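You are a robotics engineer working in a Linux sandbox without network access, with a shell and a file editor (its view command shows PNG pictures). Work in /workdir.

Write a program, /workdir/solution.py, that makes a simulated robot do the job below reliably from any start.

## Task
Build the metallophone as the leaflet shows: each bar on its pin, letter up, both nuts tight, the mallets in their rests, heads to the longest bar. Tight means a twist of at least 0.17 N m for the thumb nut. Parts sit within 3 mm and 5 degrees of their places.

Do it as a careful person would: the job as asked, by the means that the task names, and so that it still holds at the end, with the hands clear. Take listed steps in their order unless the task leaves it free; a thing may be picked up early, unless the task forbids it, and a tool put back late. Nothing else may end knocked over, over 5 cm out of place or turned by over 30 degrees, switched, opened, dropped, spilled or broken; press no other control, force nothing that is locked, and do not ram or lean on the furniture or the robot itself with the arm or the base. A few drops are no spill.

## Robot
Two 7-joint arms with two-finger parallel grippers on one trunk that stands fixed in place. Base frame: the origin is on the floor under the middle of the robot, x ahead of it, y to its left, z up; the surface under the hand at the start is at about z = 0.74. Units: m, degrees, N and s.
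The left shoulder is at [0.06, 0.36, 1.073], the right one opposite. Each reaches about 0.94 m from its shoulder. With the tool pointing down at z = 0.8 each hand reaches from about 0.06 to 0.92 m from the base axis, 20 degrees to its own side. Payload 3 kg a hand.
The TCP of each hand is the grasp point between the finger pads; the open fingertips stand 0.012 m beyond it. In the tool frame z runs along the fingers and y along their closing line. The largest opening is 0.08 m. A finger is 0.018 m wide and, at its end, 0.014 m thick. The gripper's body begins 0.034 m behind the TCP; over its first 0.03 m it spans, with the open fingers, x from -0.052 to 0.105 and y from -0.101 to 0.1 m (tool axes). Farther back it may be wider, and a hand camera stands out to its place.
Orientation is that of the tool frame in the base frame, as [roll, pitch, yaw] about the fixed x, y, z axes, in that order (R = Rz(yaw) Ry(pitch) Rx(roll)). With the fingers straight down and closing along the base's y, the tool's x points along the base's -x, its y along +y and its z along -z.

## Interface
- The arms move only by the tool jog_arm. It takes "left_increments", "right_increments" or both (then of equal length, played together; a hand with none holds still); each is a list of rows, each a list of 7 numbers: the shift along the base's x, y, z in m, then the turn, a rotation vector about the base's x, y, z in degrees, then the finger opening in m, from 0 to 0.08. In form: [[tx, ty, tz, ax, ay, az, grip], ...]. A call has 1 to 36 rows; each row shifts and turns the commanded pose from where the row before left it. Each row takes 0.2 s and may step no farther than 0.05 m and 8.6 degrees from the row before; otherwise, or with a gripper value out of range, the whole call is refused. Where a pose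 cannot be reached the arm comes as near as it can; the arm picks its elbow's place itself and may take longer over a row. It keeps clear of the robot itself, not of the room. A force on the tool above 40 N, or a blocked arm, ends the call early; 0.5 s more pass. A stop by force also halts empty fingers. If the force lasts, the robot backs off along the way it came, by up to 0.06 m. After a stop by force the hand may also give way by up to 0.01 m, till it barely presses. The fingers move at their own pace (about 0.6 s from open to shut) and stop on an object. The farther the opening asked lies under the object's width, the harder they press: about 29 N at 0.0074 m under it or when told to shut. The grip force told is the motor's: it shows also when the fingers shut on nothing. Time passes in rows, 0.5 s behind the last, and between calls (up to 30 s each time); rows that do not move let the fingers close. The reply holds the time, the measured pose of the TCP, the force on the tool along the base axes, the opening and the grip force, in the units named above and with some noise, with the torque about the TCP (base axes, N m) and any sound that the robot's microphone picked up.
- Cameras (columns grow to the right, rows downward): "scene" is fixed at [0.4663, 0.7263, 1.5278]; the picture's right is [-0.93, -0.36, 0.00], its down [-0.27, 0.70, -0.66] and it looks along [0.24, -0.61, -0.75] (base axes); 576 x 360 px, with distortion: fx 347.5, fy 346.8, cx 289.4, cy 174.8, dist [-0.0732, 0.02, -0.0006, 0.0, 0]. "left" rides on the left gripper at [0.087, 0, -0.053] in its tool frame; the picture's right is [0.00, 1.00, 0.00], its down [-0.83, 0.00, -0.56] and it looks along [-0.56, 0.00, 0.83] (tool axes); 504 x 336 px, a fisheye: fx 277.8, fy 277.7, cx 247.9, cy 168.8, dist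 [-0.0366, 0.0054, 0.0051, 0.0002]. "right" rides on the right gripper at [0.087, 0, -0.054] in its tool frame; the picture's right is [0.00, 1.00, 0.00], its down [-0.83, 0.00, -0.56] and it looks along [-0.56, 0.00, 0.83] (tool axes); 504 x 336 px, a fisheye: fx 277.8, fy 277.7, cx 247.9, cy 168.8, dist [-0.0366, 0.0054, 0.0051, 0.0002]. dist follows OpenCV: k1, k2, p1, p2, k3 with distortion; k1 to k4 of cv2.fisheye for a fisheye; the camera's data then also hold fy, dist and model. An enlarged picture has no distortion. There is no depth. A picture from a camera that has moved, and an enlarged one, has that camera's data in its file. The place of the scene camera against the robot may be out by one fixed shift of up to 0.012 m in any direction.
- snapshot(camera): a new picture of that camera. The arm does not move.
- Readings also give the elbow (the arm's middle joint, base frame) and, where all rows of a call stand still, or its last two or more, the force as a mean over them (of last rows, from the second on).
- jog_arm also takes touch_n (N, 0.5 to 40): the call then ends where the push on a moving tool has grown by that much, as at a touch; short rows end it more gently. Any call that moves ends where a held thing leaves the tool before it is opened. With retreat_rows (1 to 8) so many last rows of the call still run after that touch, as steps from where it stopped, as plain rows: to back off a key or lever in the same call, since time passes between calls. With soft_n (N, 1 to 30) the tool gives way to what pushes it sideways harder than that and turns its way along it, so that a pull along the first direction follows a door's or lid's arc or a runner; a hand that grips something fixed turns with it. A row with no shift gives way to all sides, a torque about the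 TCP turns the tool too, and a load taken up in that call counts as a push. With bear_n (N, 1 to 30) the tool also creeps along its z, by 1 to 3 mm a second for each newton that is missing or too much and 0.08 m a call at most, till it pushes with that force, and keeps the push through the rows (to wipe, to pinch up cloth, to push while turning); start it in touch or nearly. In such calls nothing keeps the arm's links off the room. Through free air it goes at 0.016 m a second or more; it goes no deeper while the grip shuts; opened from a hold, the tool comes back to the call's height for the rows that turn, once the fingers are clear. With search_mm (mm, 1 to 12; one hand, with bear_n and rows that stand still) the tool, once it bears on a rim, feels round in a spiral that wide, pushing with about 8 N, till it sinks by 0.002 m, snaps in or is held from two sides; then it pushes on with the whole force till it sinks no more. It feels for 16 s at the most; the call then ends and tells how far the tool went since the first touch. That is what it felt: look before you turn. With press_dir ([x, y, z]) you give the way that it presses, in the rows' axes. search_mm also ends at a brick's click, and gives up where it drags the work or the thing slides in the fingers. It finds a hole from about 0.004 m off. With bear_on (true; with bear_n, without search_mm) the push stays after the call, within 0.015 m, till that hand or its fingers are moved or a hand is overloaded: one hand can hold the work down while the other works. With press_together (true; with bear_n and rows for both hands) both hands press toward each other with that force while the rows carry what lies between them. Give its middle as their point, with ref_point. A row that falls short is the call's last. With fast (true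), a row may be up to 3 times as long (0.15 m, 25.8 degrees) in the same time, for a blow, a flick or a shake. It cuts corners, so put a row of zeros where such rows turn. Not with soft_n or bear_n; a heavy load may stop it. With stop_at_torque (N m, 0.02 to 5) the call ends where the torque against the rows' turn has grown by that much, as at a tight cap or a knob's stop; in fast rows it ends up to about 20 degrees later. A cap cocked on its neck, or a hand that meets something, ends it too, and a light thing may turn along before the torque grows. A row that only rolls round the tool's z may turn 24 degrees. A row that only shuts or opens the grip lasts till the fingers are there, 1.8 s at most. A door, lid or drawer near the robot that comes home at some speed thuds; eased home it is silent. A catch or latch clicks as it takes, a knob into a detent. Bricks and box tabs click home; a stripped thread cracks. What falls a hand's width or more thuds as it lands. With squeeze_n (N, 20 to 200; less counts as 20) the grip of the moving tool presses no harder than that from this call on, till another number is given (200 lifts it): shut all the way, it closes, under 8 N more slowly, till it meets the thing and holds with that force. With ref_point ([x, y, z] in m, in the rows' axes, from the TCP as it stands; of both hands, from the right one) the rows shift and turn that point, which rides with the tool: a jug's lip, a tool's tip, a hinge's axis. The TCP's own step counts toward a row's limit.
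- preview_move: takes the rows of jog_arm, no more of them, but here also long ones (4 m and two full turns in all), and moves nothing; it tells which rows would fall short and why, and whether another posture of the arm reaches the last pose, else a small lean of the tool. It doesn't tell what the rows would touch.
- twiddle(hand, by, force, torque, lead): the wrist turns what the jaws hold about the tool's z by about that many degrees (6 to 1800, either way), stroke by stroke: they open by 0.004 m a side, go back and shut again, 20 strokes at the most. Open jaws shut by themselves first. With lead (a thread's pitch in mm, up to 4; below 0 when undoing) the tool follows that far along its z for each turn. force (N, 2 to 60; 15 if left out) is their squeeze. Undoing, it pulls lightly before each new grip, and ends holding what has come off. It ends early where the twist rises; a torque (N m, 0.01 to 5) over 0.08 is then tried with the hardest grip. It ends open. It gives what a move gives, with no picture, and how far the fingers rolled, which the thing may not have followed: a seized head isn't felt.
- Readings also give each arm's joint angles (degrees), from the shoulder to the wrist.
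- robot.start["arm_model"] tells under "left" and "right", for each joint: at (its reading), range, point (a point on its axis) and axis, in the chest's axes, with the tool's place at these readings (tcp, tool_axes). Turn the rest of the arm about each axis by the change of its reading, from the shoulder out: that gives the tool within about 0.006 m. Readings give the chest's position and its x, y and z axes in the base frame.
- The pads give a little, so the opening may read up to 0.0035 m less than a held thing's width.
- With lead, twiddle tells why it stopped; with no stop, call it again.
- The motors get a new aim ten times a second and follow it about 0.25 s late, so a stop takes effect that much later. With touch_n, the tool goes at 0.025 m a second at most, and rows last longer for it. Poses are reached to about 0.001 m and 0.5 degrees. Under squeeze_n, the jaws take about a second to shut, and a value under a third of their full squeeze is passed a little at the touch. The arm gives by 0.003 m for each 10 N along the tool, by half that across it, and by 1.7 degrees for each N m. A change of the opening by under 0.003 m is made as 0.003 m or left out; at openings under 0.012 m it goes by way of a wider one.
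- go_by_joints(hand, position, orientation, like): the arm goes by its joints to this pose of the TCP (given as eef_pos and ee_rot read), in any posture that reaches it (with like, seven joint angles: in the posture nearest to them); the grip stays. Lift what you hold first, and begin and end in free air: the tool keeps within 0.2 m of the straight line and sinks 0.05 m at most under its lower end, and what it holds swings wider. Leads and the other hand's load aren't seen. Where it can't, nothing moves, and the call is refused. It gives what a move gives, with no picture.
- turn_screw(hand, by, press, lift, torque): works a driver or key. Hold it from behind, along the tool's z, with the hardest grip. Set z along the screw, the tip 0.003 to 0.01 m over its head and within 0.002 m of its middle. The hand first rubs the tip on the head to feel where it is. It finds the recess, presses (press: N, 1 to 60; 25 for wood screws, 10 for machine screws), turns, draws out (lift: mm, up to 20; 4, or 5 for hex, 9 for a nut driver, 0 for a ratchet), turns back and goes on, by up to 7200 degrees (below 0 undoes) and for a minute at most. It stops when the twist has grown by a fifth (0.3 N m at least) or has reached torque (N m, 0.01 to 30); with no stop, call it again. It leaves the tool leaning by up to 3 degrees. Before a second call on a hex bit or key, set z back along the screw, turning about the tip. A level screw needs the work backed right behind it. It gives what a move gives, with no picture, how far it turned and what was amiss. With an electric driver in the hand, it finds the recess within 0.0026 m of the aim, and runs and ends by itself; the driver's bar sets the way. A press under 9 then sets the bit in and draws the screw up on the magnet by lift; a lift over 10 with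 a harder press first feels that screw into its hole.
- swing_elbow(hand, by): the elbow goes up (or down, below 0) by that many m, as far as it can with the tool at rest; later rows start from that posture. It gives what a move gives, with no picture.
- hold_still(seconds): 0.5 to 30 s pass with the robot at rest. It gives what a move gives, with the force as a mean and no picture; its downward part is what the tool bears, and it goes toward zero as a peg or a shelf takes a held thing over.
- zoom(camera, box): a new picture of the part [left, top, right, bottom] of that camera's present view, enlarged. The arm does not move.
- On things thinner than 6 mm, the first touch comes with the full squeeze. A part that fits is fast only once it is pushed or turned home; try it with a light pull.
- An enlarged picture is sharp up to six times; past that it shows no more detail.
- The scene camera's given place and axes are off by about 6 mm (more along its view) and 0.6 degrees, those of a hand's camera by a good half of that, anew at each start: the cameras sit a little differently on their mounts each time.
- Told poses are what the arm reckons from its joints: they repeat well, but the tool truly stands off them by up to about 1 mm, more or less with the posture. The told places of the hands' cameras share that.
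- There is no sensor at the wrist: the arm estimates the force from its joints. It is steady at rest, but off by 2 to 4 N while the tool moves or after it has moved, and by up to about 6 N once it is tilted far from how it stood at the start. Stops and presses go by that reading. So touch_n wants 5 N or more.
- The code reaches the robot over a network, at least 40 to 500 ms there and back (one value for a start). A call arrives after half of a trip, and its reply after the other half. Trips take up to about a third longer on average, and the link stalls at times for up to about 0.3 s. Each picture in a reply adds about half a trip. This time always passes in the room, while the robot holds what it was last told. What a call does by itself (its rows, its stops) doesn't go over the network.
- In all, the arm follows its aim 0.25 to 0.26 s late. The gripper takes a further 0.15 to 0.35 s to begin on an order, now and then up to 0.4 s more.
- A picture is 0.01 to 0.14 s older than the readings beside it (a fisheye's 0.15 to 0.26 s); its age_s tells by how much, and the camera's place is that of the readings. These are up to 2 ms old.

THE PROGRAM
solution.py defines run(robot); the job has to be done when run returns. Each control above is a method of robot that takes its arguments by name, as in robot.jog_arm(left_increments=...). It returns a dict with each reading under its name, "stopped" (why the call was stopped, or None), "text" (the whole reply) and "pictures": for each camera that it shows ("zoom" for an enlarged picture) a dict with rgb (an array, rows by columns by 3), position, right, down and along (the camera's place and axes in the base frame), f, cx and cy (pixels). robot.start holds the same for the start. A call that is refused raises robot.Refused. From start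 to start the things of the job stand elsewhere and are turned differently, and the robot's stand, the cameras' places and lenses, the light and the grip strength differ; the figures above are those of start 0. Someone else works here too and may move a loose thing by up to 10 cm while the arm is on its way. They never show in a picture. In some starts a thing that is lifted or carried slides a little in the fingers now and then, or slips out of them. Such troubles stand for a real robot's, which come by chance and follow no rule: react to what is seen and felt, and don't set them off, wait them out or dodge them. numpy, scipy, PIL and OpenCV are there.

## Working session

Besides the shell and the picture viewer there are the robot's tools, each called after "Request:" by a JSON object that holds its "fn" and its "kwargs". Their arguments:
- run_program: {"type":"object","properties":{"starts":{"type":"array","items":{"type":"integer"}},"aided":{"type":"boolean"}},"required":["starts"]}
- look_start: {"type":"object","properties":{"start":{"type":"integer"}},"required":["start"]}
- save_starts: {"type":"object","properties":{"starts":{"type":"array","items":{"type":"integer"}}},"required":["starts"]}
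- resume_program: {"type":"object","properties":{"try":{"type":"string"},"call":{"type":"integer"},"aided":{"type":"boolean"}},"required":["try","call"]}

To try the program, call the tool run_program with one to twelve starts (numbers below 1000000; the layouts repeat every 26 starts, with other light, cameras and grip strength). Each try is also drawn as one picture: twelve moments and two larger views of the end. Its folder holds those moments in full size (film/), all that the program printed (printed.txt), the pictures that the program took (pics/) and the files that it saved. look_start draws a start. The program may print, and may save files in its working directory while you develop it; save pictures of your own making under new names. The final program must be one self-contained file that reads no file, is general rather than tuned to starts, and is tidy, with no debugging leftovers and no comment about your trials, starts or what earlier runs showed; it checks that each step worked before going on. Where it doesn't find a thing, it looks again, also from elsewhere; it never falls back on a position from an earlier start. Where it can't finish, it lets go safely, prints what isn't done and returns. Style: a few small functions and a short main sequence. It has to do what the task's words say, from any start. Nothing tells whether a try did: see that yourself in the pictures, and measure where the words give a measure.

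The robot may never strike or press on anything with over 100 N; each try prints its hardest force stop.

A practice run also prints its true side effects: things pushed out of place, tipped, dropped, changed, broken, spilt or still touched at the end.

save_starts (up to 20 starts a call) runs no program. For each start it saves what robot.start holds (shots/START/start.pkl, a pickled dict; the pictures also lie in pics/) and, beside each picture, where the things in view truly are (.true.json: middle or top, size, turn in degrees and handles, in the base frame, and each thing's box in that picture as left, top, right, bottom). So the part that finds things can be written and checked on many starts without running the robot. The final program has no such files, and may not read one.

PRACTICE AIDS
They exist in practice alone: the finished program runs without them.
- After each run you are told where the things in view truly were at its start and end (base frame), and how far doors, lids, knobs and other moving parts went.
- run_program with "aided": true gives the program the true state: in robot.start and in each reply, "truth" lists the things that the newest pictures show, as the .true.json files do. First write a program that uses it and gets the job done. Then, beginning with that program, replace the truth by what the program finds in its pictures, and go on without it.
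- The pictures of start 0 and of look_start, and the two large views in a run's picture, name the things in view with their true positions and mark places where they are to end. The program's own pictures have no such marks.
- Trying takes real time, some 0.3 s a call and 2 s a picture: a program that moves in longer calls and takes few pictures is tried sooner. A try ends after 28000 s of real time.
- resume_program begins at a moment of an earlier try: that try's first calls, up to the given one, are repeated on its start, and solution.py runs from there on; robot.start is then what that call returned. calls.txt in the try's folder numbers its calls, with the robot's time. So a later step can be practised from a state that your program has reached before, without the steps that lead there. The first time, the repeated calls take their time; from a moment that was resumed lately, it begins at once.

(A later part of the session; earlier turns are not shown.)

```bash
cd /workdir && cat src/c_parts.py src/d_view.py
```

```text
BARS = dict(red=150.0, orange=141.4, yellow=134.2, green=130.0, teal=122.6, blue=116.0, purple=109.0, white=106.0)
HOLE = 0.276                    # a bar's hole lies this share of its length from its middle
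PITCH, STUD_X, STUD_Y = 38.0, 170.0, 72.0
WALL_Y, WALL_SLOPE = 1.3, 0.091  # the frame's slanting front wall
WALL_YAW = np.degrees(np.arctan(WALL_SLOPE))


def draw_frame():
    """x runs from the longest bar's end to the shortest's, y toward the studs."""
    m = Model()
    m.box("wood", (0, 0, 5), (370, 220, 10), step=8)
    m.box("wood", (0, STUD_Y, 22), (370, 22, 24), step=8)
    m.box("wood", (0, WALL_Y, 27.5), (370, 14, 35), WALL_YAW, step=12, flat=True)
    m.box("felt", (0, WALL_Y, 46.5), (321.3, 10, 3), WALL_YAW, flat=True)
    for x in np.arange(-4, 5) * PITCH:
        m.post("black", x, WALL_Y + WALL_SLOPE * x, 48, 56, 60, 3.9)
    for end in (-1, 1):
        m.solid((end * 179, 35 + end * 8, 25), (12, 70 - end * 16, 30))
        m.solid((end * STUD_X, STUD_Y, 61.5), (4.2, 4.2, 55))
        m.rod("steel", (end * STUD_X, STUD_Y, 50), (end * STUD_X, STUD_Y, 87), 3.0, 2.0)
    for x in (-85, 50):
        m.box("wood", (x, -80, 17), (10, 58.8, 14), step=6)
        for y, width in ((-104.6, 5.5), (-80, 16.7), (-55.4, 5.5)):
            m.box("wood", (x, y, 28), (10, width, 8), flat=True)
    m.patch("wood", (0, 0, 15), (370, 220), 0.5, margin=14)
    m.patch("felt", (0, WALL_Y, 48), (321, 10), 0.5, WALL_YAW)
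    return m


def draw_rail():
    m = Model()
    m.box("wood", (0, 0, 5.4), (312, 18, 10.8))
    m.box("felt", (0, 0, 12.4), (312, 12, 3.2), flat=True)
    for end in (-1, 1):
        m.box("wood", (end * STUD_X, 0, 16.5), (28, 18, 33))
        m.circle("black", (end * STUD_X, 0, 33), 3.75)
        m.patch("wood", (end * STUD_X, 0, 28), (28, 18), 0.2)
    for x in (np.arange(8) - 3.5) * PITCH:
        m.post("black", x, 0, 14, 26, 29.5, 2.0)
    m.patch("felt", (0, 0, 14), (312, 12), 0.6)
    return m


def draw_strip():
    m = Model()
    m.box("walnut", (0, 0, 5), (368, 18, 10))
    for end in (-1, 1):
        m.circle("black", (end * STUD_X, 0, 10), 3.75)
    m.patch("walnut", (0, 0, 10), (368, 18))
    return m


def draw_bar(colour):
    m, length = Model(), BARS[colour]
    m.box(colour, (0, 0, 3), (length, 25, 6), step=3)
    m.circle("hole", (HOLE * length, 0, 6), 3.13)
    m.patch(colour, (0, 0, 6), (length, 25), margin=3.5)
    return m


def draw_nut(collar_up=False):
    """A twelve-sided disc on a collar, which shows only if it is on top."""
    m = Model()
    m.circle("brass", (0, 0, 13), 12.3, 36, "top")
    m.circle("brass", (0, 0, 3.9), 12.3, 36, "foot")
    m.circle("hole", (0, 0, 13 + 3.9 * collar_up), 3.2)
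    m.solid((0, 0, 8.45), (17, 17, 9.1))
    m.patch("brass", (0, 0, 10), (20, 20), margin=5)
    return m


def draw_mallet():
    """The origin lies on the shaft's axis."""
    m = Model()
    m.rod("birch", (-115, 0, 0), (92, 0, 0), 4.0, 4.0)
    m.line("birch", (-115, 2, 3.7), (-115, -2, 3.7), 1.0)
    m.solid((-11.5, 0, 0), (207, 5.6, 5.6))
    m.ball("red", (104, 0, 0), 11.0)
    m.patch("red", (104, 0, 0), (19, 19), 0.6, margin=5)
    m.patch("birch", (-11, 0, 0), (208, 8), 0.4)
    return m


def draw_stud():
    m = Model()
    m.rod("steel", (0, 0, 1), (0, 0, 9.5), 3.05, 1.0)
    m.circle("steel", (0, 0, 0), 3.05, 16, "foot")
    m.circle("steel", (0, 0, 12), 2.0, 16, "top")
    return m


class Part:
    """A part: how it is held, where it belongs on the frame, and where it was last seen.

    Lengths are in mm. The fingertips go down to one of the heights `tips` at one of the places `holds`
    along it, the best first. It is lined up `hover` over its seat. `rest` is a place on the frame that
    both hands reach, `sights` are places along it that want a close look, `turns` leave it looking the same.
    """

    def __init__(self, name, model, width, tips, holds, seat=None, rest=None, hover=0, sights=(), turns=(0,)):
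        self.name, self.model, self.width, self.tips, self.holds = name, model, width * MM, tips, holds
        self.seat, self.rest, self.hover, self.sights, self.turns = seat, rest, hover * MM, sights, turns
        self.kind, self.pose, self.seated, self.face_up = name.split()[-1], None, False, True
        self.sure = 0.4 if self.kind in ("frame", "strip") else 0.5     # the least support of a true fit; their edges are faint


def list_parts():
    """In the leaflet's order."""
    on_rests, ends = pose_mm(0, -80, 32), (-STUD_X, STUD_X)
    parts = [Part("pin rail", draw_rail(), 18, (-6, 0.5), (19, -19, 57, -57, 95, -95), pose_mm(0, STUD_Y, 34), on_rests, 61,
                  turns=(0, 180))]
    for i, (colour, length) in enumerate(BARS.items()):
        seat = pose_mm((i - 3.5) * PITCH, STUD_Y - HOLE * length, 48, yaw=90)
        parts.append(Part(colour + " bar", draw_bar(colour), 25, (-1, 1.5, 2.8), (0, -12, 12, -25, 25, -42, 42), seat,
                          pose_mm(125, -78, 10, yaw=90), 20))
    parts.append(Part("keeper strip", draw_strip(), 18, (-6, 0.5, 4), (0, -30, 30, -60, 60), pose_mm(0, STUD_Y, 67), on_rests, 28,
                      ends, (0, 180)))
    for x in ends:
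        parts.append(Part("thumb nut", draw_nut(), 24.5, (3.2, 8.5), (0,), pose_mm(x, STUD_Y, 77), pose_mm(120, -65, 10), 22,
                          turns=range(0, 360, 30)))
    for y in (-65, -95):
        seat = pose_mm(0, y, 28, yaw=180)
        parts.append(Part("mallet", draw_mallet(), 8, (-10, -3.5), (30, 10, -10, -25, 55), seat, seat, 14, (104,)))
    return parts


# ---------------------------------------------------------------- pictures

# log(R/G), log(B/G) and log brightness
PAINTS = dict(red=(1.02, -0.12, 4.15), orange=(0.6, -0.74, 4.45), yellow=(0.19, -1.12, 4.55), green=(-0.59, -0.65, 4.3),
              teal=(-0.83, -0.05, 4.45), blue=(-0.3, 0.52, 4.3), purple=(0.47, 0.65, 4.5), white=(0.065, -0.125, 5.1),
              wood=(0.4, -0.53, 4.4), felt=(0.82, -0.04, 4.0), walnut=(0.29, -0.22, 3.75), birch=(0.13, -0.26, 4.8),
              brass=(0.27, -1.08, 4.25), black=(0.05, 0.0, 3.2), grey=(0.0, 0.01, 4.1))
GLOSS = dict(brass=[(0.03, -0.75, 5.25), (0.0, -0.04, 5.7)], walnut=[(0.19, -0.13, 3.85)])    # where they mirror the light
STRAY = spread(1, 0.1)   # how far the arm stands off its told pose


class Camera:
    """What is learnt about a camera: how it sits on its mount against the place that is told, and its colour cast."""

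    def __init__(self):
        self.mount, self.cast = np.eye(4), np.zeros(3)

    def balance(self, views):
        """Shifts the cast till the table, the frame and the trays in the views have their known colours."""
        tints = np.vstack([view.tints[:220:4, 100:400:4].reshape(-1, 3) for view in views])
        for _ in range(12):
            weights = {paint: likeness(tints - self.cast, PAINTS[paint]) ** 3 for paint in ("birch", "wood", "grey")}
            self.cast = np.mean([w @ (tints - PAINTS[paint]) / w.sum() for paint, w in weights.items()], 0)


def likeness(tints, paint):
    """How much each tint looks like the paint (0 to 1); hue counts most, as gloss pales a colour."""
    u, v, _ = paint
    du, dv, light = np.moveaxis(tints - paint, -1, 0)
    depth = np.hypot(u, v)
    paler = (du * u + dv * v) / depth / max(0.085, 0.35 * depth)
    hue = (du * v - dv * u) / depth / max(0.085, 0.17 * depth)
    return (1 / (1 + paler ** 2 + hue ** 2 + (light / 0.6) ** 2)).astype(np.float32)


def told_pose(picture):
    T = pose(picture["position"])
    T[:3, :3] = Rotation.from_matrix(np.array([picture["right"], picture["down"], picture["along"]]).T).as_matrix()
    return T


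def project(lens, T, points):
    q, centre = (points - T[:3, 3]) @ T[:3, :3], np.array([lens["cx"], lens["cy"]])
    if lens.get("model") == "fisheye":
        centre = centre - 0.5   # it is counted from the picture's corner, not from the middle of the first pixel
        side = np.hypot(q[..., 0], q[..., 1]) + 1e-12
        angle = np.arctan2(side, q[..., 2])
        scale = angle * np.polyval([*lens["dist"][::-1], 1], angle ** 2) / side
    else:
        scale = 1 / np.maximum(q[..., 2], 1e-6)
    return q[..., :2] * scale[..., None] * (lens["f"], lens.get("fy", lens["f"])) + centre


class View:
    """One picture, with the boxes of the hand that stand in it; `stray` is how the arm stood off its told pose."""

    def __init__(self, picture, camera, hand=()):
        self.lens, self.camera, self.hand, self.told = picture, camera, list(hand), told_pose(picture)
        self.rgb = cv2.GaussianBlur(picture["rgb"].astype(np.float32), (0, 0), 0.7)
        r, g, b = np.moveaxis(np.log(cv2.GaussianBlur(self.rgb, (0, 0), 0.8) + 4), 2, 0)
        self.tints, self.likenesses, self.stray = np.dstack([r - g, b - g, (r + g + b) / 3]), {}, np.eye(4)

    @property
    def pose(self):
        return self.told @ self.camera.mount @ self.stray

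    @property
    def eye(self):
        return self.pose[:3, 3]

    def pixels(self, points):
        return project(self.lens, self.pose, points)

    def shows(self, points, border=3):
        uv = self.pixels(points)
        return np.all((uv > border) & (uv < np.array(self.rgb.shape[1::-1]) - 1 - border), -1)

    def read(self, image, points):
        """The image's values at a two-dimensional array of points."""
        uv = self.pixels(points).astype(np.float32)
        return cv2.remap(image, uv[..., 0], uv[..., 1], cv2.INTER_LINEAR, borderMode=cv2.BORDER_REPLICATE)

    def likeness(self, paint):
        if paint not in self.likenesses:
            looks = [PAINTS[paint]] + GLOSS.get(paint, [])
            self.likenesses[paint] = np.max([likeness(self.tints - self.camera.cast, look) for look in looks], 0)
        return self.likenesses[paint]


def find_edges(view, model, T, reach, hiders=()):
    """Looks across each of the model's edges for the nearest strong step in colour; from afar, for its paint's end.

    Gives the edge points, their outward directions, how far out the step lies, how clear it is
    (0 to 1) and the size of a pixel there.
    """
    place, out, paint, outline = model.edges(T, view, hiders)
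    by_paint = reach > 2 * MM
    keep = outline & np.isin(paint, list(PAINTS)) if by_paint else slice(None)
    place, out, paint = place[keep], out[keep], paint[keep]
    if not len(place):
        return place, out, np.zeros(0), np.zeros(0), np.zeros(0)
    pixel = 1e-5 / np.linalg.norm(view.pixels(place + 1e-5 * out) - view.pixels(place), axis=1)
    span = np.maximum(reach, 1.5 * pixel)
    count = int(np.clip(np.median(span / pixel) * 2, 4, 24))
    ticks = np.arange(-count - 1, count + 2) / count
    across = place[:, None] + (ticks * span[:, None])[..., None] * out[:, None]
    lever = (np.maximum(pixel * (1 + by_paint), span / count)[:, None] * out)[:, None]
    along = (np.cross(out, unit(place - view.eye)) * 1.5 * pixel[:, None])[:, None]

    def fall(image, rows=slice(None)):
        return sum(view.read(image, (across + k * along - lever)[rows])
                   - view.read(image, (across + k * along + lever)[rows]) for k in range(-2, 3)) / 5

    if by_paint:
        strength = np.zeros(across.shape[:2])
        for name in set(paint):
            strength[paint == name] = 70 * np.maximum(fall(view.likeness(name), paint == name), 0)
    else:
        strength = np.linalg.norm(fall(view.rgb), axis=2)
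    before, here, after = strength[:, :-2], strength[:, 1:-1], strength[:, 2:]
    merit = np.where((here >= before) & (here >= after), here / (here + 25) * np.exp(-ticks[1:-1] ** 2), 0)
    best = np.arange(len(place)), merit.argmax(1)
    bend = np.minimum(before[best] - 2 * here[best] + after[best], -1e-6)
    offset = (ticks[1:-1][best[1]] + np.clip((before[best] - after[best]) / bend / 2, -1, 1) / count) * span
    grain = 10 if by_paint else 3.5 + view.read(view.rgb, place[None])[0].mean(1) / 20
    clear = np.where(merit[best] > 0, here[best] ** 2 / (here[best] ** 2 + grain ** 2), 0)
    return place, out, offset, clear, pixel


def leverage(T, place, out):
    """How far each edge point moves outward for a small shift or turn of T in its own axes."""
    return np.hstack([out @ T[:3, :3], np.cross(place - T[:3, 3], out) @ T[:3, :3]])


def fit(items, views, reach, hiders=(), camera=None):
    """Fits the poses of items (model, guess, spread) to the views, and with them the mount of `camera`.

    The guesses may be out by `reach` (mm). The arm strays the more, the more its pose differs from that of the last view.
    """
    strays = [STRAY * np.clip(np.linalg.norm(gap(view.told, views[-1].told) / spread(150, 45)), 0.01, 1) for view in views]
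    guesses = [guess for _, guess, _ in items] + [np.eye(4)] * len(views) + ([camera.mount] if camera else [])
    firmness = np.concatenate([s for _, _, s in items] + strays + ([spread(5, 0.5)] if camera else [])) ** -2
    poses = guesses
    for reach in [reach * MM] + [r * MM for r in (14, 9, 6, 4, 3, 2, 1.4, 0.9, 0.6) if r <= reach]:
        rows, offsets, weights, scatter = [], [], [], []
        for j, view in enumerate(views, len(items)):
            view.stray = poses[j]
            for i, (model, _, _) in enumerate(items):
                place, out, offset, clear, pixel = find_edges(view, model, poses[i], reach, hiders)
                row = np.zeros((len(place), len(poses), 6))
                row[:, i] = leverage(poses[i], place, out)
                row[:, [j, -1 if camera else j]] = -leverage(view.pose, place, out)[:, None]
                rows.append(row.reshape(-1, len(firmness)))
                offsets.append(offset)
                weights.append(clear / (0.2 * MM + reach / 3 + pixel) ** 2)
                scatter.append(np.maximum(reach / 4, pixel / 2))
        rows, offsets, weights, scatter = map(np.concatenate, (rows, offsets, weights, scatter))
        back = np.concatenate([gap(T, guess) for T, guess in zip(poses, guesses)])
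        step = np.zeros(len(firmness))
        for slack in (4, 2, 1, 1, 1):
            weighted = rows.T * weights / (1 + ((offsets - rows @ step) / scatter / slack) ** 2) ** 2
            step = np.linalg.solve(weighted @ rows + np.diag(firmness), weighted @ offsets + firmness * back)
        poses = [T @ twist(s) for T, s in zip(poses, step.reshape(-1, 6))]
        if camera:
            camera.mount = poses[-1]
    return poses[:len(items)]


def support(model, T, views, hiders=()):
    """The share of the model's visible edges that the views bear out; its ends count as much as its sides."""
    found = [find_edges(view, model, T, 1.5 * MM, hiders)[1:] for view in views]
    out, offset, clear, pixel = map(np.concatenate, zip(*found))
    if len(pixel) < 15:
        return 0.0
    weight = 1 / (0.2 * MM + pixel) / np.mean(1 / (0.2 * MM + pixel))
    borne = weight * (np.abs(offset) < 0.25 * MM + 0.6 * pixel) * np.clip(3 * clear - 0.5, 0, 1)
    ends = np.abs(out @ T[:3, 0]) > np.abs(out @ T[:3, 1])
    return (borne.mean() + min((borne[k].sum() + 3 * borne.mean()) / (weight[k].sum() + 3) for k in (ends, ~ends))) / 2


def plan(views, paint, cells):
    """How much each of a grid of points looks like the paint, mostly as seen from above it."""
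    total, weight = 0.0, 1e-4
    for view in views:
        clear = view.shows(cells) & ~hidden(cells.reshape(-1, 3), view.eye, view.hand, 0.0).reshape(cells.shape[:2])
        steep = clear * unit(view.eye - cells)[..., 2] ** 8
        total, weight = total + steep * view.read(view.likeness(paint), cells), weight + steep
    return (total / weight).astype(np.float32)


def search(model, views, low, high, z, yaws, count, cell=2.5 * MM):
    """The level poses at height z, between the corners low and high, where the model's paint shows best."""
    pad = int(np.linalg.norm(model.rows[:, :2], axis=1).max() / cell) + 12
    nx, ny = ((np.array(high) - low) / cell).astype(int)
    grid = np.dstack([*np.mgrid[-pad:nx + pad, -pad:ny + pad] * cell, np.zeros((nx + 2 * pad, ny + 2 * pad))])
    scores = np.ones((len(yaws), nx, ny), np.float32)
    for paint, level, weight, sides in model.patches:
        layer = plan(views, paint, grid + (*low, z + level))
        for score, yaw in zip(scores, yaws):
            contrast = []
            for side in sides:
                steps = np.round(apply(pose(yaw=yaw), side)[..., :2] / cell).astype(int) + pad
                inside, outside = (sum(layer[i:i + nx, j:j + ny] for i, j in spots) / len(spots) for spots in steps)
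                contrast.append(inside - outside)
            blend = 0.35 * np.min(contrast[:2], 0) + 0.5 * np.min(contrast, 0) + 0.15 * np.mean(contrast, 0)
            score *= (np.maximum(blend, 0) + 0.02) ** weight
    best, turn, found = scores.max(0), scores.argmax(0), []
    for _ in range(count):
        i, j = np.unravel_index(best.argmax(), best.shape)
        found.append((best[i, j], pose((low[0] + i * cell, low[1] + j * cell, z), yaws[turn[i, j]])))
        best[max(i - 12, 0):i + 13, max(j - 12, 0):j + 13] = -1
    return found
```

```bash
cd /workdir && cat src/e_arm.py src/f_find.py
```

```text
# ---------------------------------------------------------------- the arms

FLIP = pose(roll=180)   # from the tool's axes to the hand's: x toward the camera, z away from the fingertips
WIDE = 0.08
REACH = 0.708           # the farthest that the wrist is sent from the shoulder
TRAVEL = TABLE + 0.13   # the height of the TCP on its way
TWIST = 0.28            # N m; what the nuts are tightened to, with room for the error of the reading


def hand_boxes(T, opening):
    """Fingers, body and camera of a hand at T."""
    m = Model()
    for side in (-1, 1):
        m.solid((0, side * (opening / MM / 2 + 7), -2), (18, 14, 20))
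        m.solid((0, side * (opening / MM / 2 + 14), 21), (22, 26, 26))
    m.solid((0, 0, 66), (66, 204, 64))
    m.solid((-35, 0, 72), (34, 40, 56))
    m.solid((85, 0, 66), (56, 60, 64))
    return m.solids(T)


class Arm:
    def __init__(self, robot, side):
        self.robot, self.side, self.sign = robot, side, 1 if side == "left" else -1
        self.shoulder = np.array([0.06, 0.36 * self.sign, robot.start["chest position"][2]])
        self.home = pose((0.66, 0.55 * self.sign, 1.02), 180)
        self.note(robot.start)
        self.aim, self.opening, self.camera = self.at, WIDE, Camera()
        self.lens = robot.start["pictures"][side]
        self.lens_place = inv(self.at) @ told_pose(self.lens)

    def note(self, reply):
        roll, pitch, yaw = reply[self.side + "_ee_rot"]
        self.at = pose(reply[self.side + "_eef_pos"], yaw, pitch, roll) @ FLIP
        self.width, self.twist = reply[self.side + "_width"], reply[self.side + "_torque"][2]
        self.joints = reply[self.side + "_joint angles"]
        self.force = np.array(reply[self.side + "_contact_force"])  #dev
        return reply

    def easy_yaw(self, T):
        """The hand's yaw at T that leaves the wrist's joint in the middle of its range."""
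        out = T[:3, 3] - self.shoulder
        return np.degrees(np.arctan2(out[1], out[0])) + 180 - 45 * self.sign

    def heading(self, T):
        """The hand's yaw, counted so that the wrist's joint never passes its stop; and how far that joint is turned."""
        middle = self.easy_yaw(T)
        turn = wrap(np.degrees(np.arctan2(T[1, 0] - T[0, 1], T[0, 0] + T[1, 1])) - middle)
        return middle + turn, abs(turn)

    def stretch(self, T):
        """How far the wrist is from the shoulder with the hand at T."""
        flange = T[:3, 3] + 0.207 * T[:3, 2] - self.shoulder
        up = flange @ T[:3, 2]
        return np.hypot(np.linalg.norm(flange - up * T[:3, 2]) - 0.088, up)

    def reaches(self, T):
        return 0.25 < self.stretch(T) < REACH and self.heading(T)[1] < 156

    def jog(self, poses, **options):
        """Runs through the poses, a row for each; tells whether nothing stopped the hand.

        The robot takes steps only, so `aim` keeps count of them and is drawn toward the readings.
        """
        for first in range(0, len(poses), 36):
            rows = []
            for T in poses[first:first + 36]:
                shift = np.round(T[:3, 3] - self.aim[:3, 3], 4)
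                turn = Rotation.from_matrix(T[:3, :3] @ self.aim[:3, :3].T).as_rotvec(degrees=True)
                rows.append([*map(float, shift), *map(float, turn), float(self.opening)])
                self.aim = pose(self.aim[:3, 3] + shift - T[:3, 3]) @ T
            reply = self.note(self.robot.jog_arm(**{self.side + "_increments": rows}, **options))
            if reply["stopped"] or "out of reach" in reply["text"]:
                self.aim = self.at
                return False
            self.aim = self.aim @ twist(gap(self.aim, self.at) / 4)
        return True

    def path(self, start, goal, step=0.035):
        """Poses straight to the goal, easing in and out, at most `step` apart."""
        yaws = [self.heading(T)[0] for T in (start, goal)]
        leans = [gap(pose(T[:3, 3], yaw), T)[3:] for T, yaw in zip((start, goal), yaws)]
        way, turn = goal[:3, 3] - start[:3, 3], yaws[1] - yaws[0]
        angle = abs(turn) + np.degrees(np.linalg.norm(leans[1] - leans[0]))
        count = int(1.3 * max(np.linalg.norm(way) / step, angle / 8)) + 1
        even = np.arange(1, count + 1) / count
        return [pose(start[:3, 3] + s * way, yaws[0] + s * turn) @ twist(np.r_[0, 0, 0, leans[0] + s * (leans[1] - leans[0])])
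                for s in even - 0.3 * np.sin(2 * np.pi * even) / (2 * np.pi)]

    def move(self, goal, step=0.035, **options):
        return self.jog(self.path(self.aim, goal, step) + [goal], **options)

    def feel(self, goal, step=0.003):
        """Slowly to the goal; stops at a touch."""
        return self.move(goal, step, touch_n=8)

    def stir(self, goal, radius):
        """Down to the goal along a tight spiral, which shakes a hole off any ledge that it meets."""
        count = int(8 * (self.aim[2, 3] - goal[2, 3]) / 0.0015) + 8
        steps = np.arange(1, count + 1)
        radii = radius * np.minimum(np.minimum(steps, count - steps) / 6, 1)
        shifts = np.c_[radii * np.cos(steps * np.pi / 4), radii * np.sin(steps * np.pi / 4),
                       (self.aim[2, 3] - goal[2, 3]) * (1 - steps / count)]
        return self.jog([pose(shift) @ goal for shift in shifts], touch_n=16)

    def travel(self, goal):
        """Up, across and down to the goal; a turn that would overstretch the arm is made nearer to the shoulder."""
        stops = []
        if np.linalg.norm(gap(self.aim, goal) / spread(25, 8)) > 1:
            ends = [raised(T, max(TRAVEL - T[2, 3], 0)) for T in (self.aim, goal)]
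            if max(map(self.stretch, self.path(*ends))) > max(REACH, *map(self.stretch, ends)) + 0.004:
                near = ends[1][:3, 3] + 0.15 * unit((self.shoulder - goal[:3, 3]) * (1, 1, 0))
                stops = [pose(near - T[:3, 3]) @ T for T in ends]
                log("DETOUR", *ends)  #dev
            stops = ends[:1] * int(self.aim[2, 3] < TRAVEL - 0.005) + stops + ends[1:] * int(goal[2, 3] < TRAVEL - 0.005)
        return all(self.move(T) for T in stops + [goal])

    def park(self):
        if np.linalg.norm((self.aim - self.home)[:3, 3]) > 0.02:
            self.travel(self.home)

    def unwind(self):
        """Takes up the first posture again once the upper arm has crept round, which would bring the shoulder to its stop."""
        if abs(self.joints[2]) > 55:
            log("UNWIND", self.side, self.joints)  #dev
            self.park()
            with suppress(self.robot.Refused):
                self.note(self.robot.go_by_joints(hand=self.side, position=self.home[:3, 3].tolist(), orientation=[180, 0, 180],
                                                  like=self.robot.start[self.side + "_joint angles"]))
                self.aim = self.at

    def grip(self, opening):
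        self.opening = float(np.clip(opening, 0, WIDE))
        self.jog([self.aim])

    def turn(self, degrees):
        """Turns the hand about its own axis; gives the twist that it then reads."""
        self.jog([self.aim @ pose(yaw=degrees)])
        return self.twist

    def twiddle(self, degrees):
        """Runs a nut down, and ends open; tells whether the twist stopped it."""
        reply = self.note(self.robot.twiddle(hand=self.side, by=degrees, lead=1.0, torque=TWIST))
        self.aim, self.opening = self.at, self.width
        return bool(reply["stopped"])

    def look(self, point=None, size=0.0):
        """A whole picture; with `size`, also an enlarged one that is about that much across at the point."""
        hand = hand_boxes(self.at, self.width)[:5]
        pictures = [self.robot.snapshot(camera=self.side)["pictures"][self.side]]
        if size:
            T = self.at @ self.lens_place
            half = np.clip(self.lens["f"] * size / 2 / np.linalg.norm(point - T[:3, 3]), 42, 150)
            middle = np.clip(project(self.lens, T, point), half, np.array(self.lens["rgb"].shape[1::-1]) - half)
            box = [int(v) for v in (*(middle - half), *(middle + half))]
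            pictures.append(self.robot.zoom(camera=self.side, box=box)["pictures"]["zoom"])
        return [View(picture, self.camera, hand) for picture in pictures]


# ---------------------------------------------------------------- finding things

LOOSE = spread(8, (3, 3, 5))                    # how far a lying part may be from its guess
LEVEL = spread((5, 5, 1), (0.03, 0.03, 2))      # the frame stands flat on the table
CLOSE = spread((1, 1, 0.1), (0.03, 0.03, 0.15))  # for the last bit of a fit
HELD = [spread((0.5, 0.5, 3), (0.5, 1, 0.5)), spread((2, 1, 6), (1, 4, 1)), spread((8, 2, 8), (3, 12, 3))]
LETTER = 0.04                                   # the least lettering of a bar's upper face
LIFTS = (0, 22, 44)                             # mm; a lost part may lie on a tray, on the frame or on the bars


class Mishap(Exception):
    """A step went wrong in a way that another attempt may mend; `lost` has to be looked for first."""

    def __init__(self, reason, lost=None):
        super().__init__(reason)
        self.lost = lost


class Unfinished(Exception):
    """A step can't be done."""


class Bench:
    """The arms, the frame and the parts."""

    def __init__(self, robot):
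        self.arms = [Arm(robot, "left"), Arm(robot, "right")]
        self.frame, self.parts = Part("frame", draw_frame(), 14, (22, 29), (0, -19, 19, -38, 38, -57, 57)), list_parts()
        self.rail, self.bars, self.strip = self.parts[0], self.parts[1:9], self.parts[9]
        self.nuts, self.mallets, self.surroundings = self.parts[10:12], self.parts[12:], []

    def use(self, arm):
        """Gets an arm with an empty hand ready, and sends the other one out of its way."""
        for other in self.arms:
            if other is not arm:
                other.park()
        arm.unwind()
        return arm

    def model(self, part):
        """The frame's own edges are faint, so it is drawn with all that sits on it."""
        if part is not self.frame:
            return part.model
        whole = draw_frame()
        for other in self.parts:
            if other.seated:
                whole.join(other.model, other.seat)
        return whole

    def solids(self, but=None):
        things = [p for p in [self.frame] + self.parts if p is not but and p.pose is not None]
        return [box for p in things for box in p.model.solids(p.pose)]

    def over_frame(self, T):
        return self.frame.pose is not None and np.all(np.abs(inv(self.frame.pose) @ T)[:2, 3] < (0.2, 0.125))

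    def note(self, part, T):
        """Takes down a part's pose; what sits on the frame goes with it."""
        if part is self.frame and part.pose is not None:
            for other in self.parts:
                if other.seated:
                    other.pose = T @ inv(part.pose) @ other.pose
        part.pose = T


def best_fit(model, starts, views, hiders):
    """The fit that the views bear out best, and its support, from starts (guess, slack, reach); the first have a small lead."""
    fits = (fit([(model, guess, slack)], views, reach, hiders)[0] for guess, slack, reach in starts)
    fits, supports = zip(*((T, support(model, T, views, hiders)) for T in fits))
    best = np.argmax(supports - 0.06 * np.linspace(0, 1, len(fits)))
    return fits[best], supports[best]


def other_ways(part):
    """More starts for a fit: the frame may face the other way, a long part lie farther along its line, a nut lean on a rim."""
    if part.kind == "frame":
        return [(pose((*part.pose[:2, 3], TABLE), yaw_of(part.pose) + 180), LEVEL, reach) for reach in (4, 9, 14)]
    if part.kind != "nut":
        return [(part.pose @ pose_mm(x), LOOSE, 6) for x in (-10, 10, -20, 20)]
    middle = pose(apply(part.pose, (0, 0, 6.5 * MM)), yaw_of(part.pose))
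    return [(middle @ pose(yaw=way, pitch=22) @ pose_mm(z=-6.5, yaw=-way), spread(8, (8, 8, 5)), 9) for way in range(0, 360, 45)]


def measure(bench, part, views, reaches=(2, 4, 9), slacks=(LOOSE,) * 3, more=()):
    """Fits the part to the views, where it may be out by one of `reaches`; tells whether they show it."""
    hiders = bench.solids(but=part)
    if part is bench.frame:
        guess = pose((*part.pose[:2, 3], TABLE), yaw_of(part.pose))
        loose = [box for p in bench.parts if p.pose is not None and not p.seated for box in p.model.solids(p.pose)]
        T, sure = best_fit(bench.model(part), [*((guess, LEVEL, reach) for reach in reaches), *more], views, loose)
        T = fit([(part.model, T, CLOSE)], views, 1.4, hiders)[0]
    else:
        T, sure = best_fit(part.model, [*((part.pose, *start) for start in zip(slacks, reaches)), *more], views, hiders)
    dbg_fit(part, views, T, part.pose, sure, hiders)  #dev
    if sure > part.sure:
        bench.note(part, T)
    return sure > part.sure


def find_stud(bench, nut, views):
    """The nut's seat by the tip of its stud."""
    seat = bench.frame.pose @ nut.seat
    starts = [(seat @ pose_mm(x, y), spread((1.5, 1.5, 0.05), 0.01), 1.4) for x, y in product((0, -1.7, 1.7, -3.4, 3.4), repeat=2)]
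    T, sure = best_fit(draw_stud(), starts, views, nut.model.solids(nut.pose))
    log("stud", round(sure, 2), gap(seat, T)[:3] * 1000, T)  #dev
    return T if sure > 0.6 else seat


def lettering(bar, T, view):
    """How strongly strokes show where the bar's letter belongs; shade and gloss are too smooth to count."""
    spots = np.dstack([*np.mgrid[10:20, -8:9], np.full((10, 17), 6)]) - (BARS[bar.name.split()[0]] / 2, 0, 0)
    light = view.read(view.tints[..., 2], apply(T, spots * MM))
    return np.abs(light - cv2.GaussianBlur(light, (0, 0), 2.5)).mean()


def candidates(bench, part, views, low=(0.5, -0.65), high=(1.0, 0.78), lifts=(0,)):
    """Where the part may lie in the views, about one of `lifts` (mm) higher than on a tray: (merit, pose), the best first.

    Where its height is open, it is fitted to two views.
    """
    yaws = np.arange(0, 360 if part.kind == "mallet" else 180, {"nut": 180, "bar": 4}.get(part.kind, 1.5))
    heights = [TABLE] if part is bench.frame else TABLE + (np.array(lifts) + {"nut": 5, "mallet": 16}.get(part.kind, 11)) * MM
    slack = LEVEL * (2, 2, 3, 1, 1, 2) if part is bench.frame else spread((10, 10, 5), (2, 2, 5)) * len(lifts)
    twins = [p.pose for p in bench.parts if p.name == part.name and p is not part and p.pose is not None]
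    model, found = bench.model(part), []
    for score, guess in [hit for z in heights for hit in search(model, views, low, high, z, yaws, 8) if hit[0] > 0.08]:
        if guess[2, 3] > heights[0] and not bench.over_frame(guess):
            continue
        steepest = sorted(views, key=lambda v: -unit(v.eye - guess[:3, 3])[2] - v.shows(guess[:3, 3], 30))[:min(len(lifts), 2)]
        for turn in (0, 180) if part is bench.frame else (0,):
            T = fit([(model, guess @ pose(yaw=turn), slack)], steepest, 9)[0]
            merit = support(model, T, steepest) + min(score, 0.4)
            if part.kind == "bar":
                T = max((T, T @ pose(yaw=180)), key=lambda way: lettering(part, way, steepest[0]))
            if all(np.linalg.norm((T - twin)[:3, 3]) > 0.018 for twin in twins):
                found.append((merit, T))
    return sorted(found, key=lambda hit: -hit[0])


def recognise(bench, part, found):
    """Takes down the best of the part's candidates; tells whether that is good enough."""
    merit, T = max(found, key=lambda hit: hit[0], default=(0, None))
    log("recognise", part.name, round(merit, 2), T, dbg_err(part, T) if merit else "")  #dev
    if merit > part.sure + 0.15:
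        bench.note(part, T)
    return merit > part.sure + 0.15


def overview(bench, x=0.63):
    """Pictures of the whole table from above."""
    views = []
    for arm, ys in zip(bench.arms, ((0.48, 0.26, 0.05), (-0.36, -0.14))):
        bench.use(arm).grip(WIDE)
        for y in ys:
            arm.travel(pose((x, y, TABLE + 0.29), 180))
            views += arm.look()
    return views


def calibrate(bench, arm):
    """Learns how the hand's camera sits, from close looks at the nearest bars from four sides."""
    bars = [p for p in bench.bars if p.pose is not None]
    bars = sorted(bars, key=lambda p: np.linalg.norm(p.pose[:3, 3] - arm.shoulder))[:4]
    if not bars:
        return False
    middle, views, arm.camera.mount = pose(bars[0].pose[:3, 3]), [], np.eye(4)
    straight = arm.heading(middle)[0] - wrap(arm.heading(middle)[0] - 180 + 45 * arm.sign)
    for turn, lean in ((-120, 0), (-40, -22), (60, 0), (130, -22)):
        bench.use(arm).travel(middle @ pose(yaw=straight + turn, pitch=lean) @ pose_mm(z=110))
        views += arm.look(middle[:3, 3], 0.15)
    for reach in (9, 2):
        poses = fit([(p.model, settled(p.pose), spread(8, (0.2, 0.2, 3))) for p in bars], views, reach, camera=arm.camera)
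        for bar, T in zip(bars, poses):
            bar.pose = T
    log("calibrate", arm.side, (gap(np.eye(4), arm.camera.mount) / spread(1, 1)).round(2), [round(support(bars[0].model, bars[0].pose, [v]), 2) for v in views], *[p.pose for p in bars])  #dev
    return all(support(bars[0].model, bars[0].pose, [view]) > 0.6 for view in views[::2])


def survey(bench):
    """Calibrates both cameras and finds everything; the room beside the far ends of the trays counts as taken."""
    todo = list(bench.arms)
    for _ in range(3):
        views = overview(bench)
        for arm in bench.arms:
            arm.camera.balance([view for view in views if view.camera is arm.camera])
        for bar in bench.bars:
            recognise(bench, bar, candidates(bench, bar, views))
        todo = [arm for arm in todo if not calibrate(bench, arm)]
        if not todo:
            break
    else:
        raise Unfinished("the cameras could not be calibrated")
    for part in [bench.frame] + bench.parts:
        recognise(bench, part, candidates(bench, part, views))
    if bench.frame.pose is not None:
        measure(bench, bench.frame, views, more=other_ways(bench.frame))
    for a, b in (bench.nuts, bench.mallets):
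        if a.pose is not None and b.pose is not None and a.pose[1, 3] < b.pose[1, 3]:
            a.pose, b.pose = b.pose, a.pose
    ys = [part.pose[1, 3] for part in bench.parts if part.pose is not None]
    bench.surroundings = [(pose((1.3, y, TABLE)), np.array([0.49, 0.5, 0.15])) for y in (min(ys) - 0.535, max(ys) + 0.535)]


def look_at(bench, arm, point, height, size=0.0, across=(0, 0, 0)):
    """Takes pictures of a point from the nearest place that shows it well, looking square to `across`."""
    places = [pose((*point[:2], max(point[2] + height, TRAVEL)), yaw) @ pose_mm(back)
              for yaw in range(0, 360, 15) for back in np.array((0, 40, 80, 130)) + (height - 0.1) * 500]
    options = [(3000 * np.linalg.norm((T[:3, 3] - point)[:2]) + 250 * abs(T[:3, 0] @ across) + 300 * (a is not arm)
                + abs(a.heading(T)[0] - a.heading(a.aim)[0]), i, a) for i, T in enumerate(places) for a in bench.arms if a.reaches(T)]
    if not options:
        return []
    _, i, arm = min(options, key=lambda option: option[0])
    bench.use(arm).opening = WIDE
    arm.travel(places[i])
    return arm.look(point, size)


def look_over(bench, arm, part, places, size):
    """Close looks at places along a part; at a mallet from the side, which shows best where it ends."""
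    across = part.pose[:3, 0] * (part.kind == "mallet")
    return [view for x in places for view in look_at(bench, arm, apply(part.pose, (x * MM, 0, 0)), 0.1, size, across)]


def look_round(bench, arm, part, T):
    """Candidates for the part round T, as seen from two places above."""
    spots = [np.r_[T[:2, 3], TABLE] + side * np.array([0.04, 0.05, 0]) for side in (-1, 1)]
    views = [view for spot in spots for view in look_at(bench, arm, spot, 0.24)]
    found = candidates(bench, part, views, T[:2, 3] - 0.14, T[:2, 3] + 0.14, LIFTS) if views else []
    for m, G in found[:2]: log("  round", round(m, 2), G, dbg_err(part, G))  #dev
    return found


def locate(bench, arm, part):
    """Looks for a part that has gone astray: round its last place, and all over the table till the find is a clear one."""
    part.face_up = part.kind not in ("bar", "nut")
    found = [] if part.pose is None else look_round(bench, arm, part, part.pose)
    for x, clear in ((0.63, 0.9), (0.72, 0.75), (0.55, 0.65)):
        if all(merit < clear for merit, _ in found):
            for _, T in candidates(bench, part, overview(bench, x), lifts=LIFTS)[:2]:
                found += look_round(bench, arm, part, T)
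    if not recognise(bench, part, found):
        raise Unfinished(f"the {part.name} is nowhere to be seen")


def inspect(bench, arm, part):
    """Looks closely where a part has come to lie."""
    for _ in range(4):
        views = look_over(bench, arm, part, (0, *part.sights), 0.12)
        if views and part is not bench.frame:
            measure(bench, bench.frame, views)
        if views and measure(bench, part, views):
            return views
        locate(bench, arm, part)
    raise Unfinished(f"the {part.name} can't be made out")


def shows_face(bench, part):
    """Looks closely whether a bar shows its letter, and at which end; or whether a nut has its collar underneath."""
    views = inspect(bench, bench.arms[0], part)
    if part.kind == "nut":
        up, down = (best_fit(draw_nut(way), [(part.pose, LOOSE, 2)], views, bench.solids(but=part))[1] for way in (False, True))
        log("face", part.name, round(up, 2), round(down, 2))  #dev
        return up > down
    ways = part.pose, part.pose @ pose(yaw=180)
    letters = [lettering(part, T, views[0]) for T in ways]
    log("face", part.name, np.array(letters) * 100)  #dev
    lettered = max(letters) > LETTER
    part.pose = ways[np.argmax(letters if lettered else [support(part.model, T, views) for T in ways])]
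    return lettered
```

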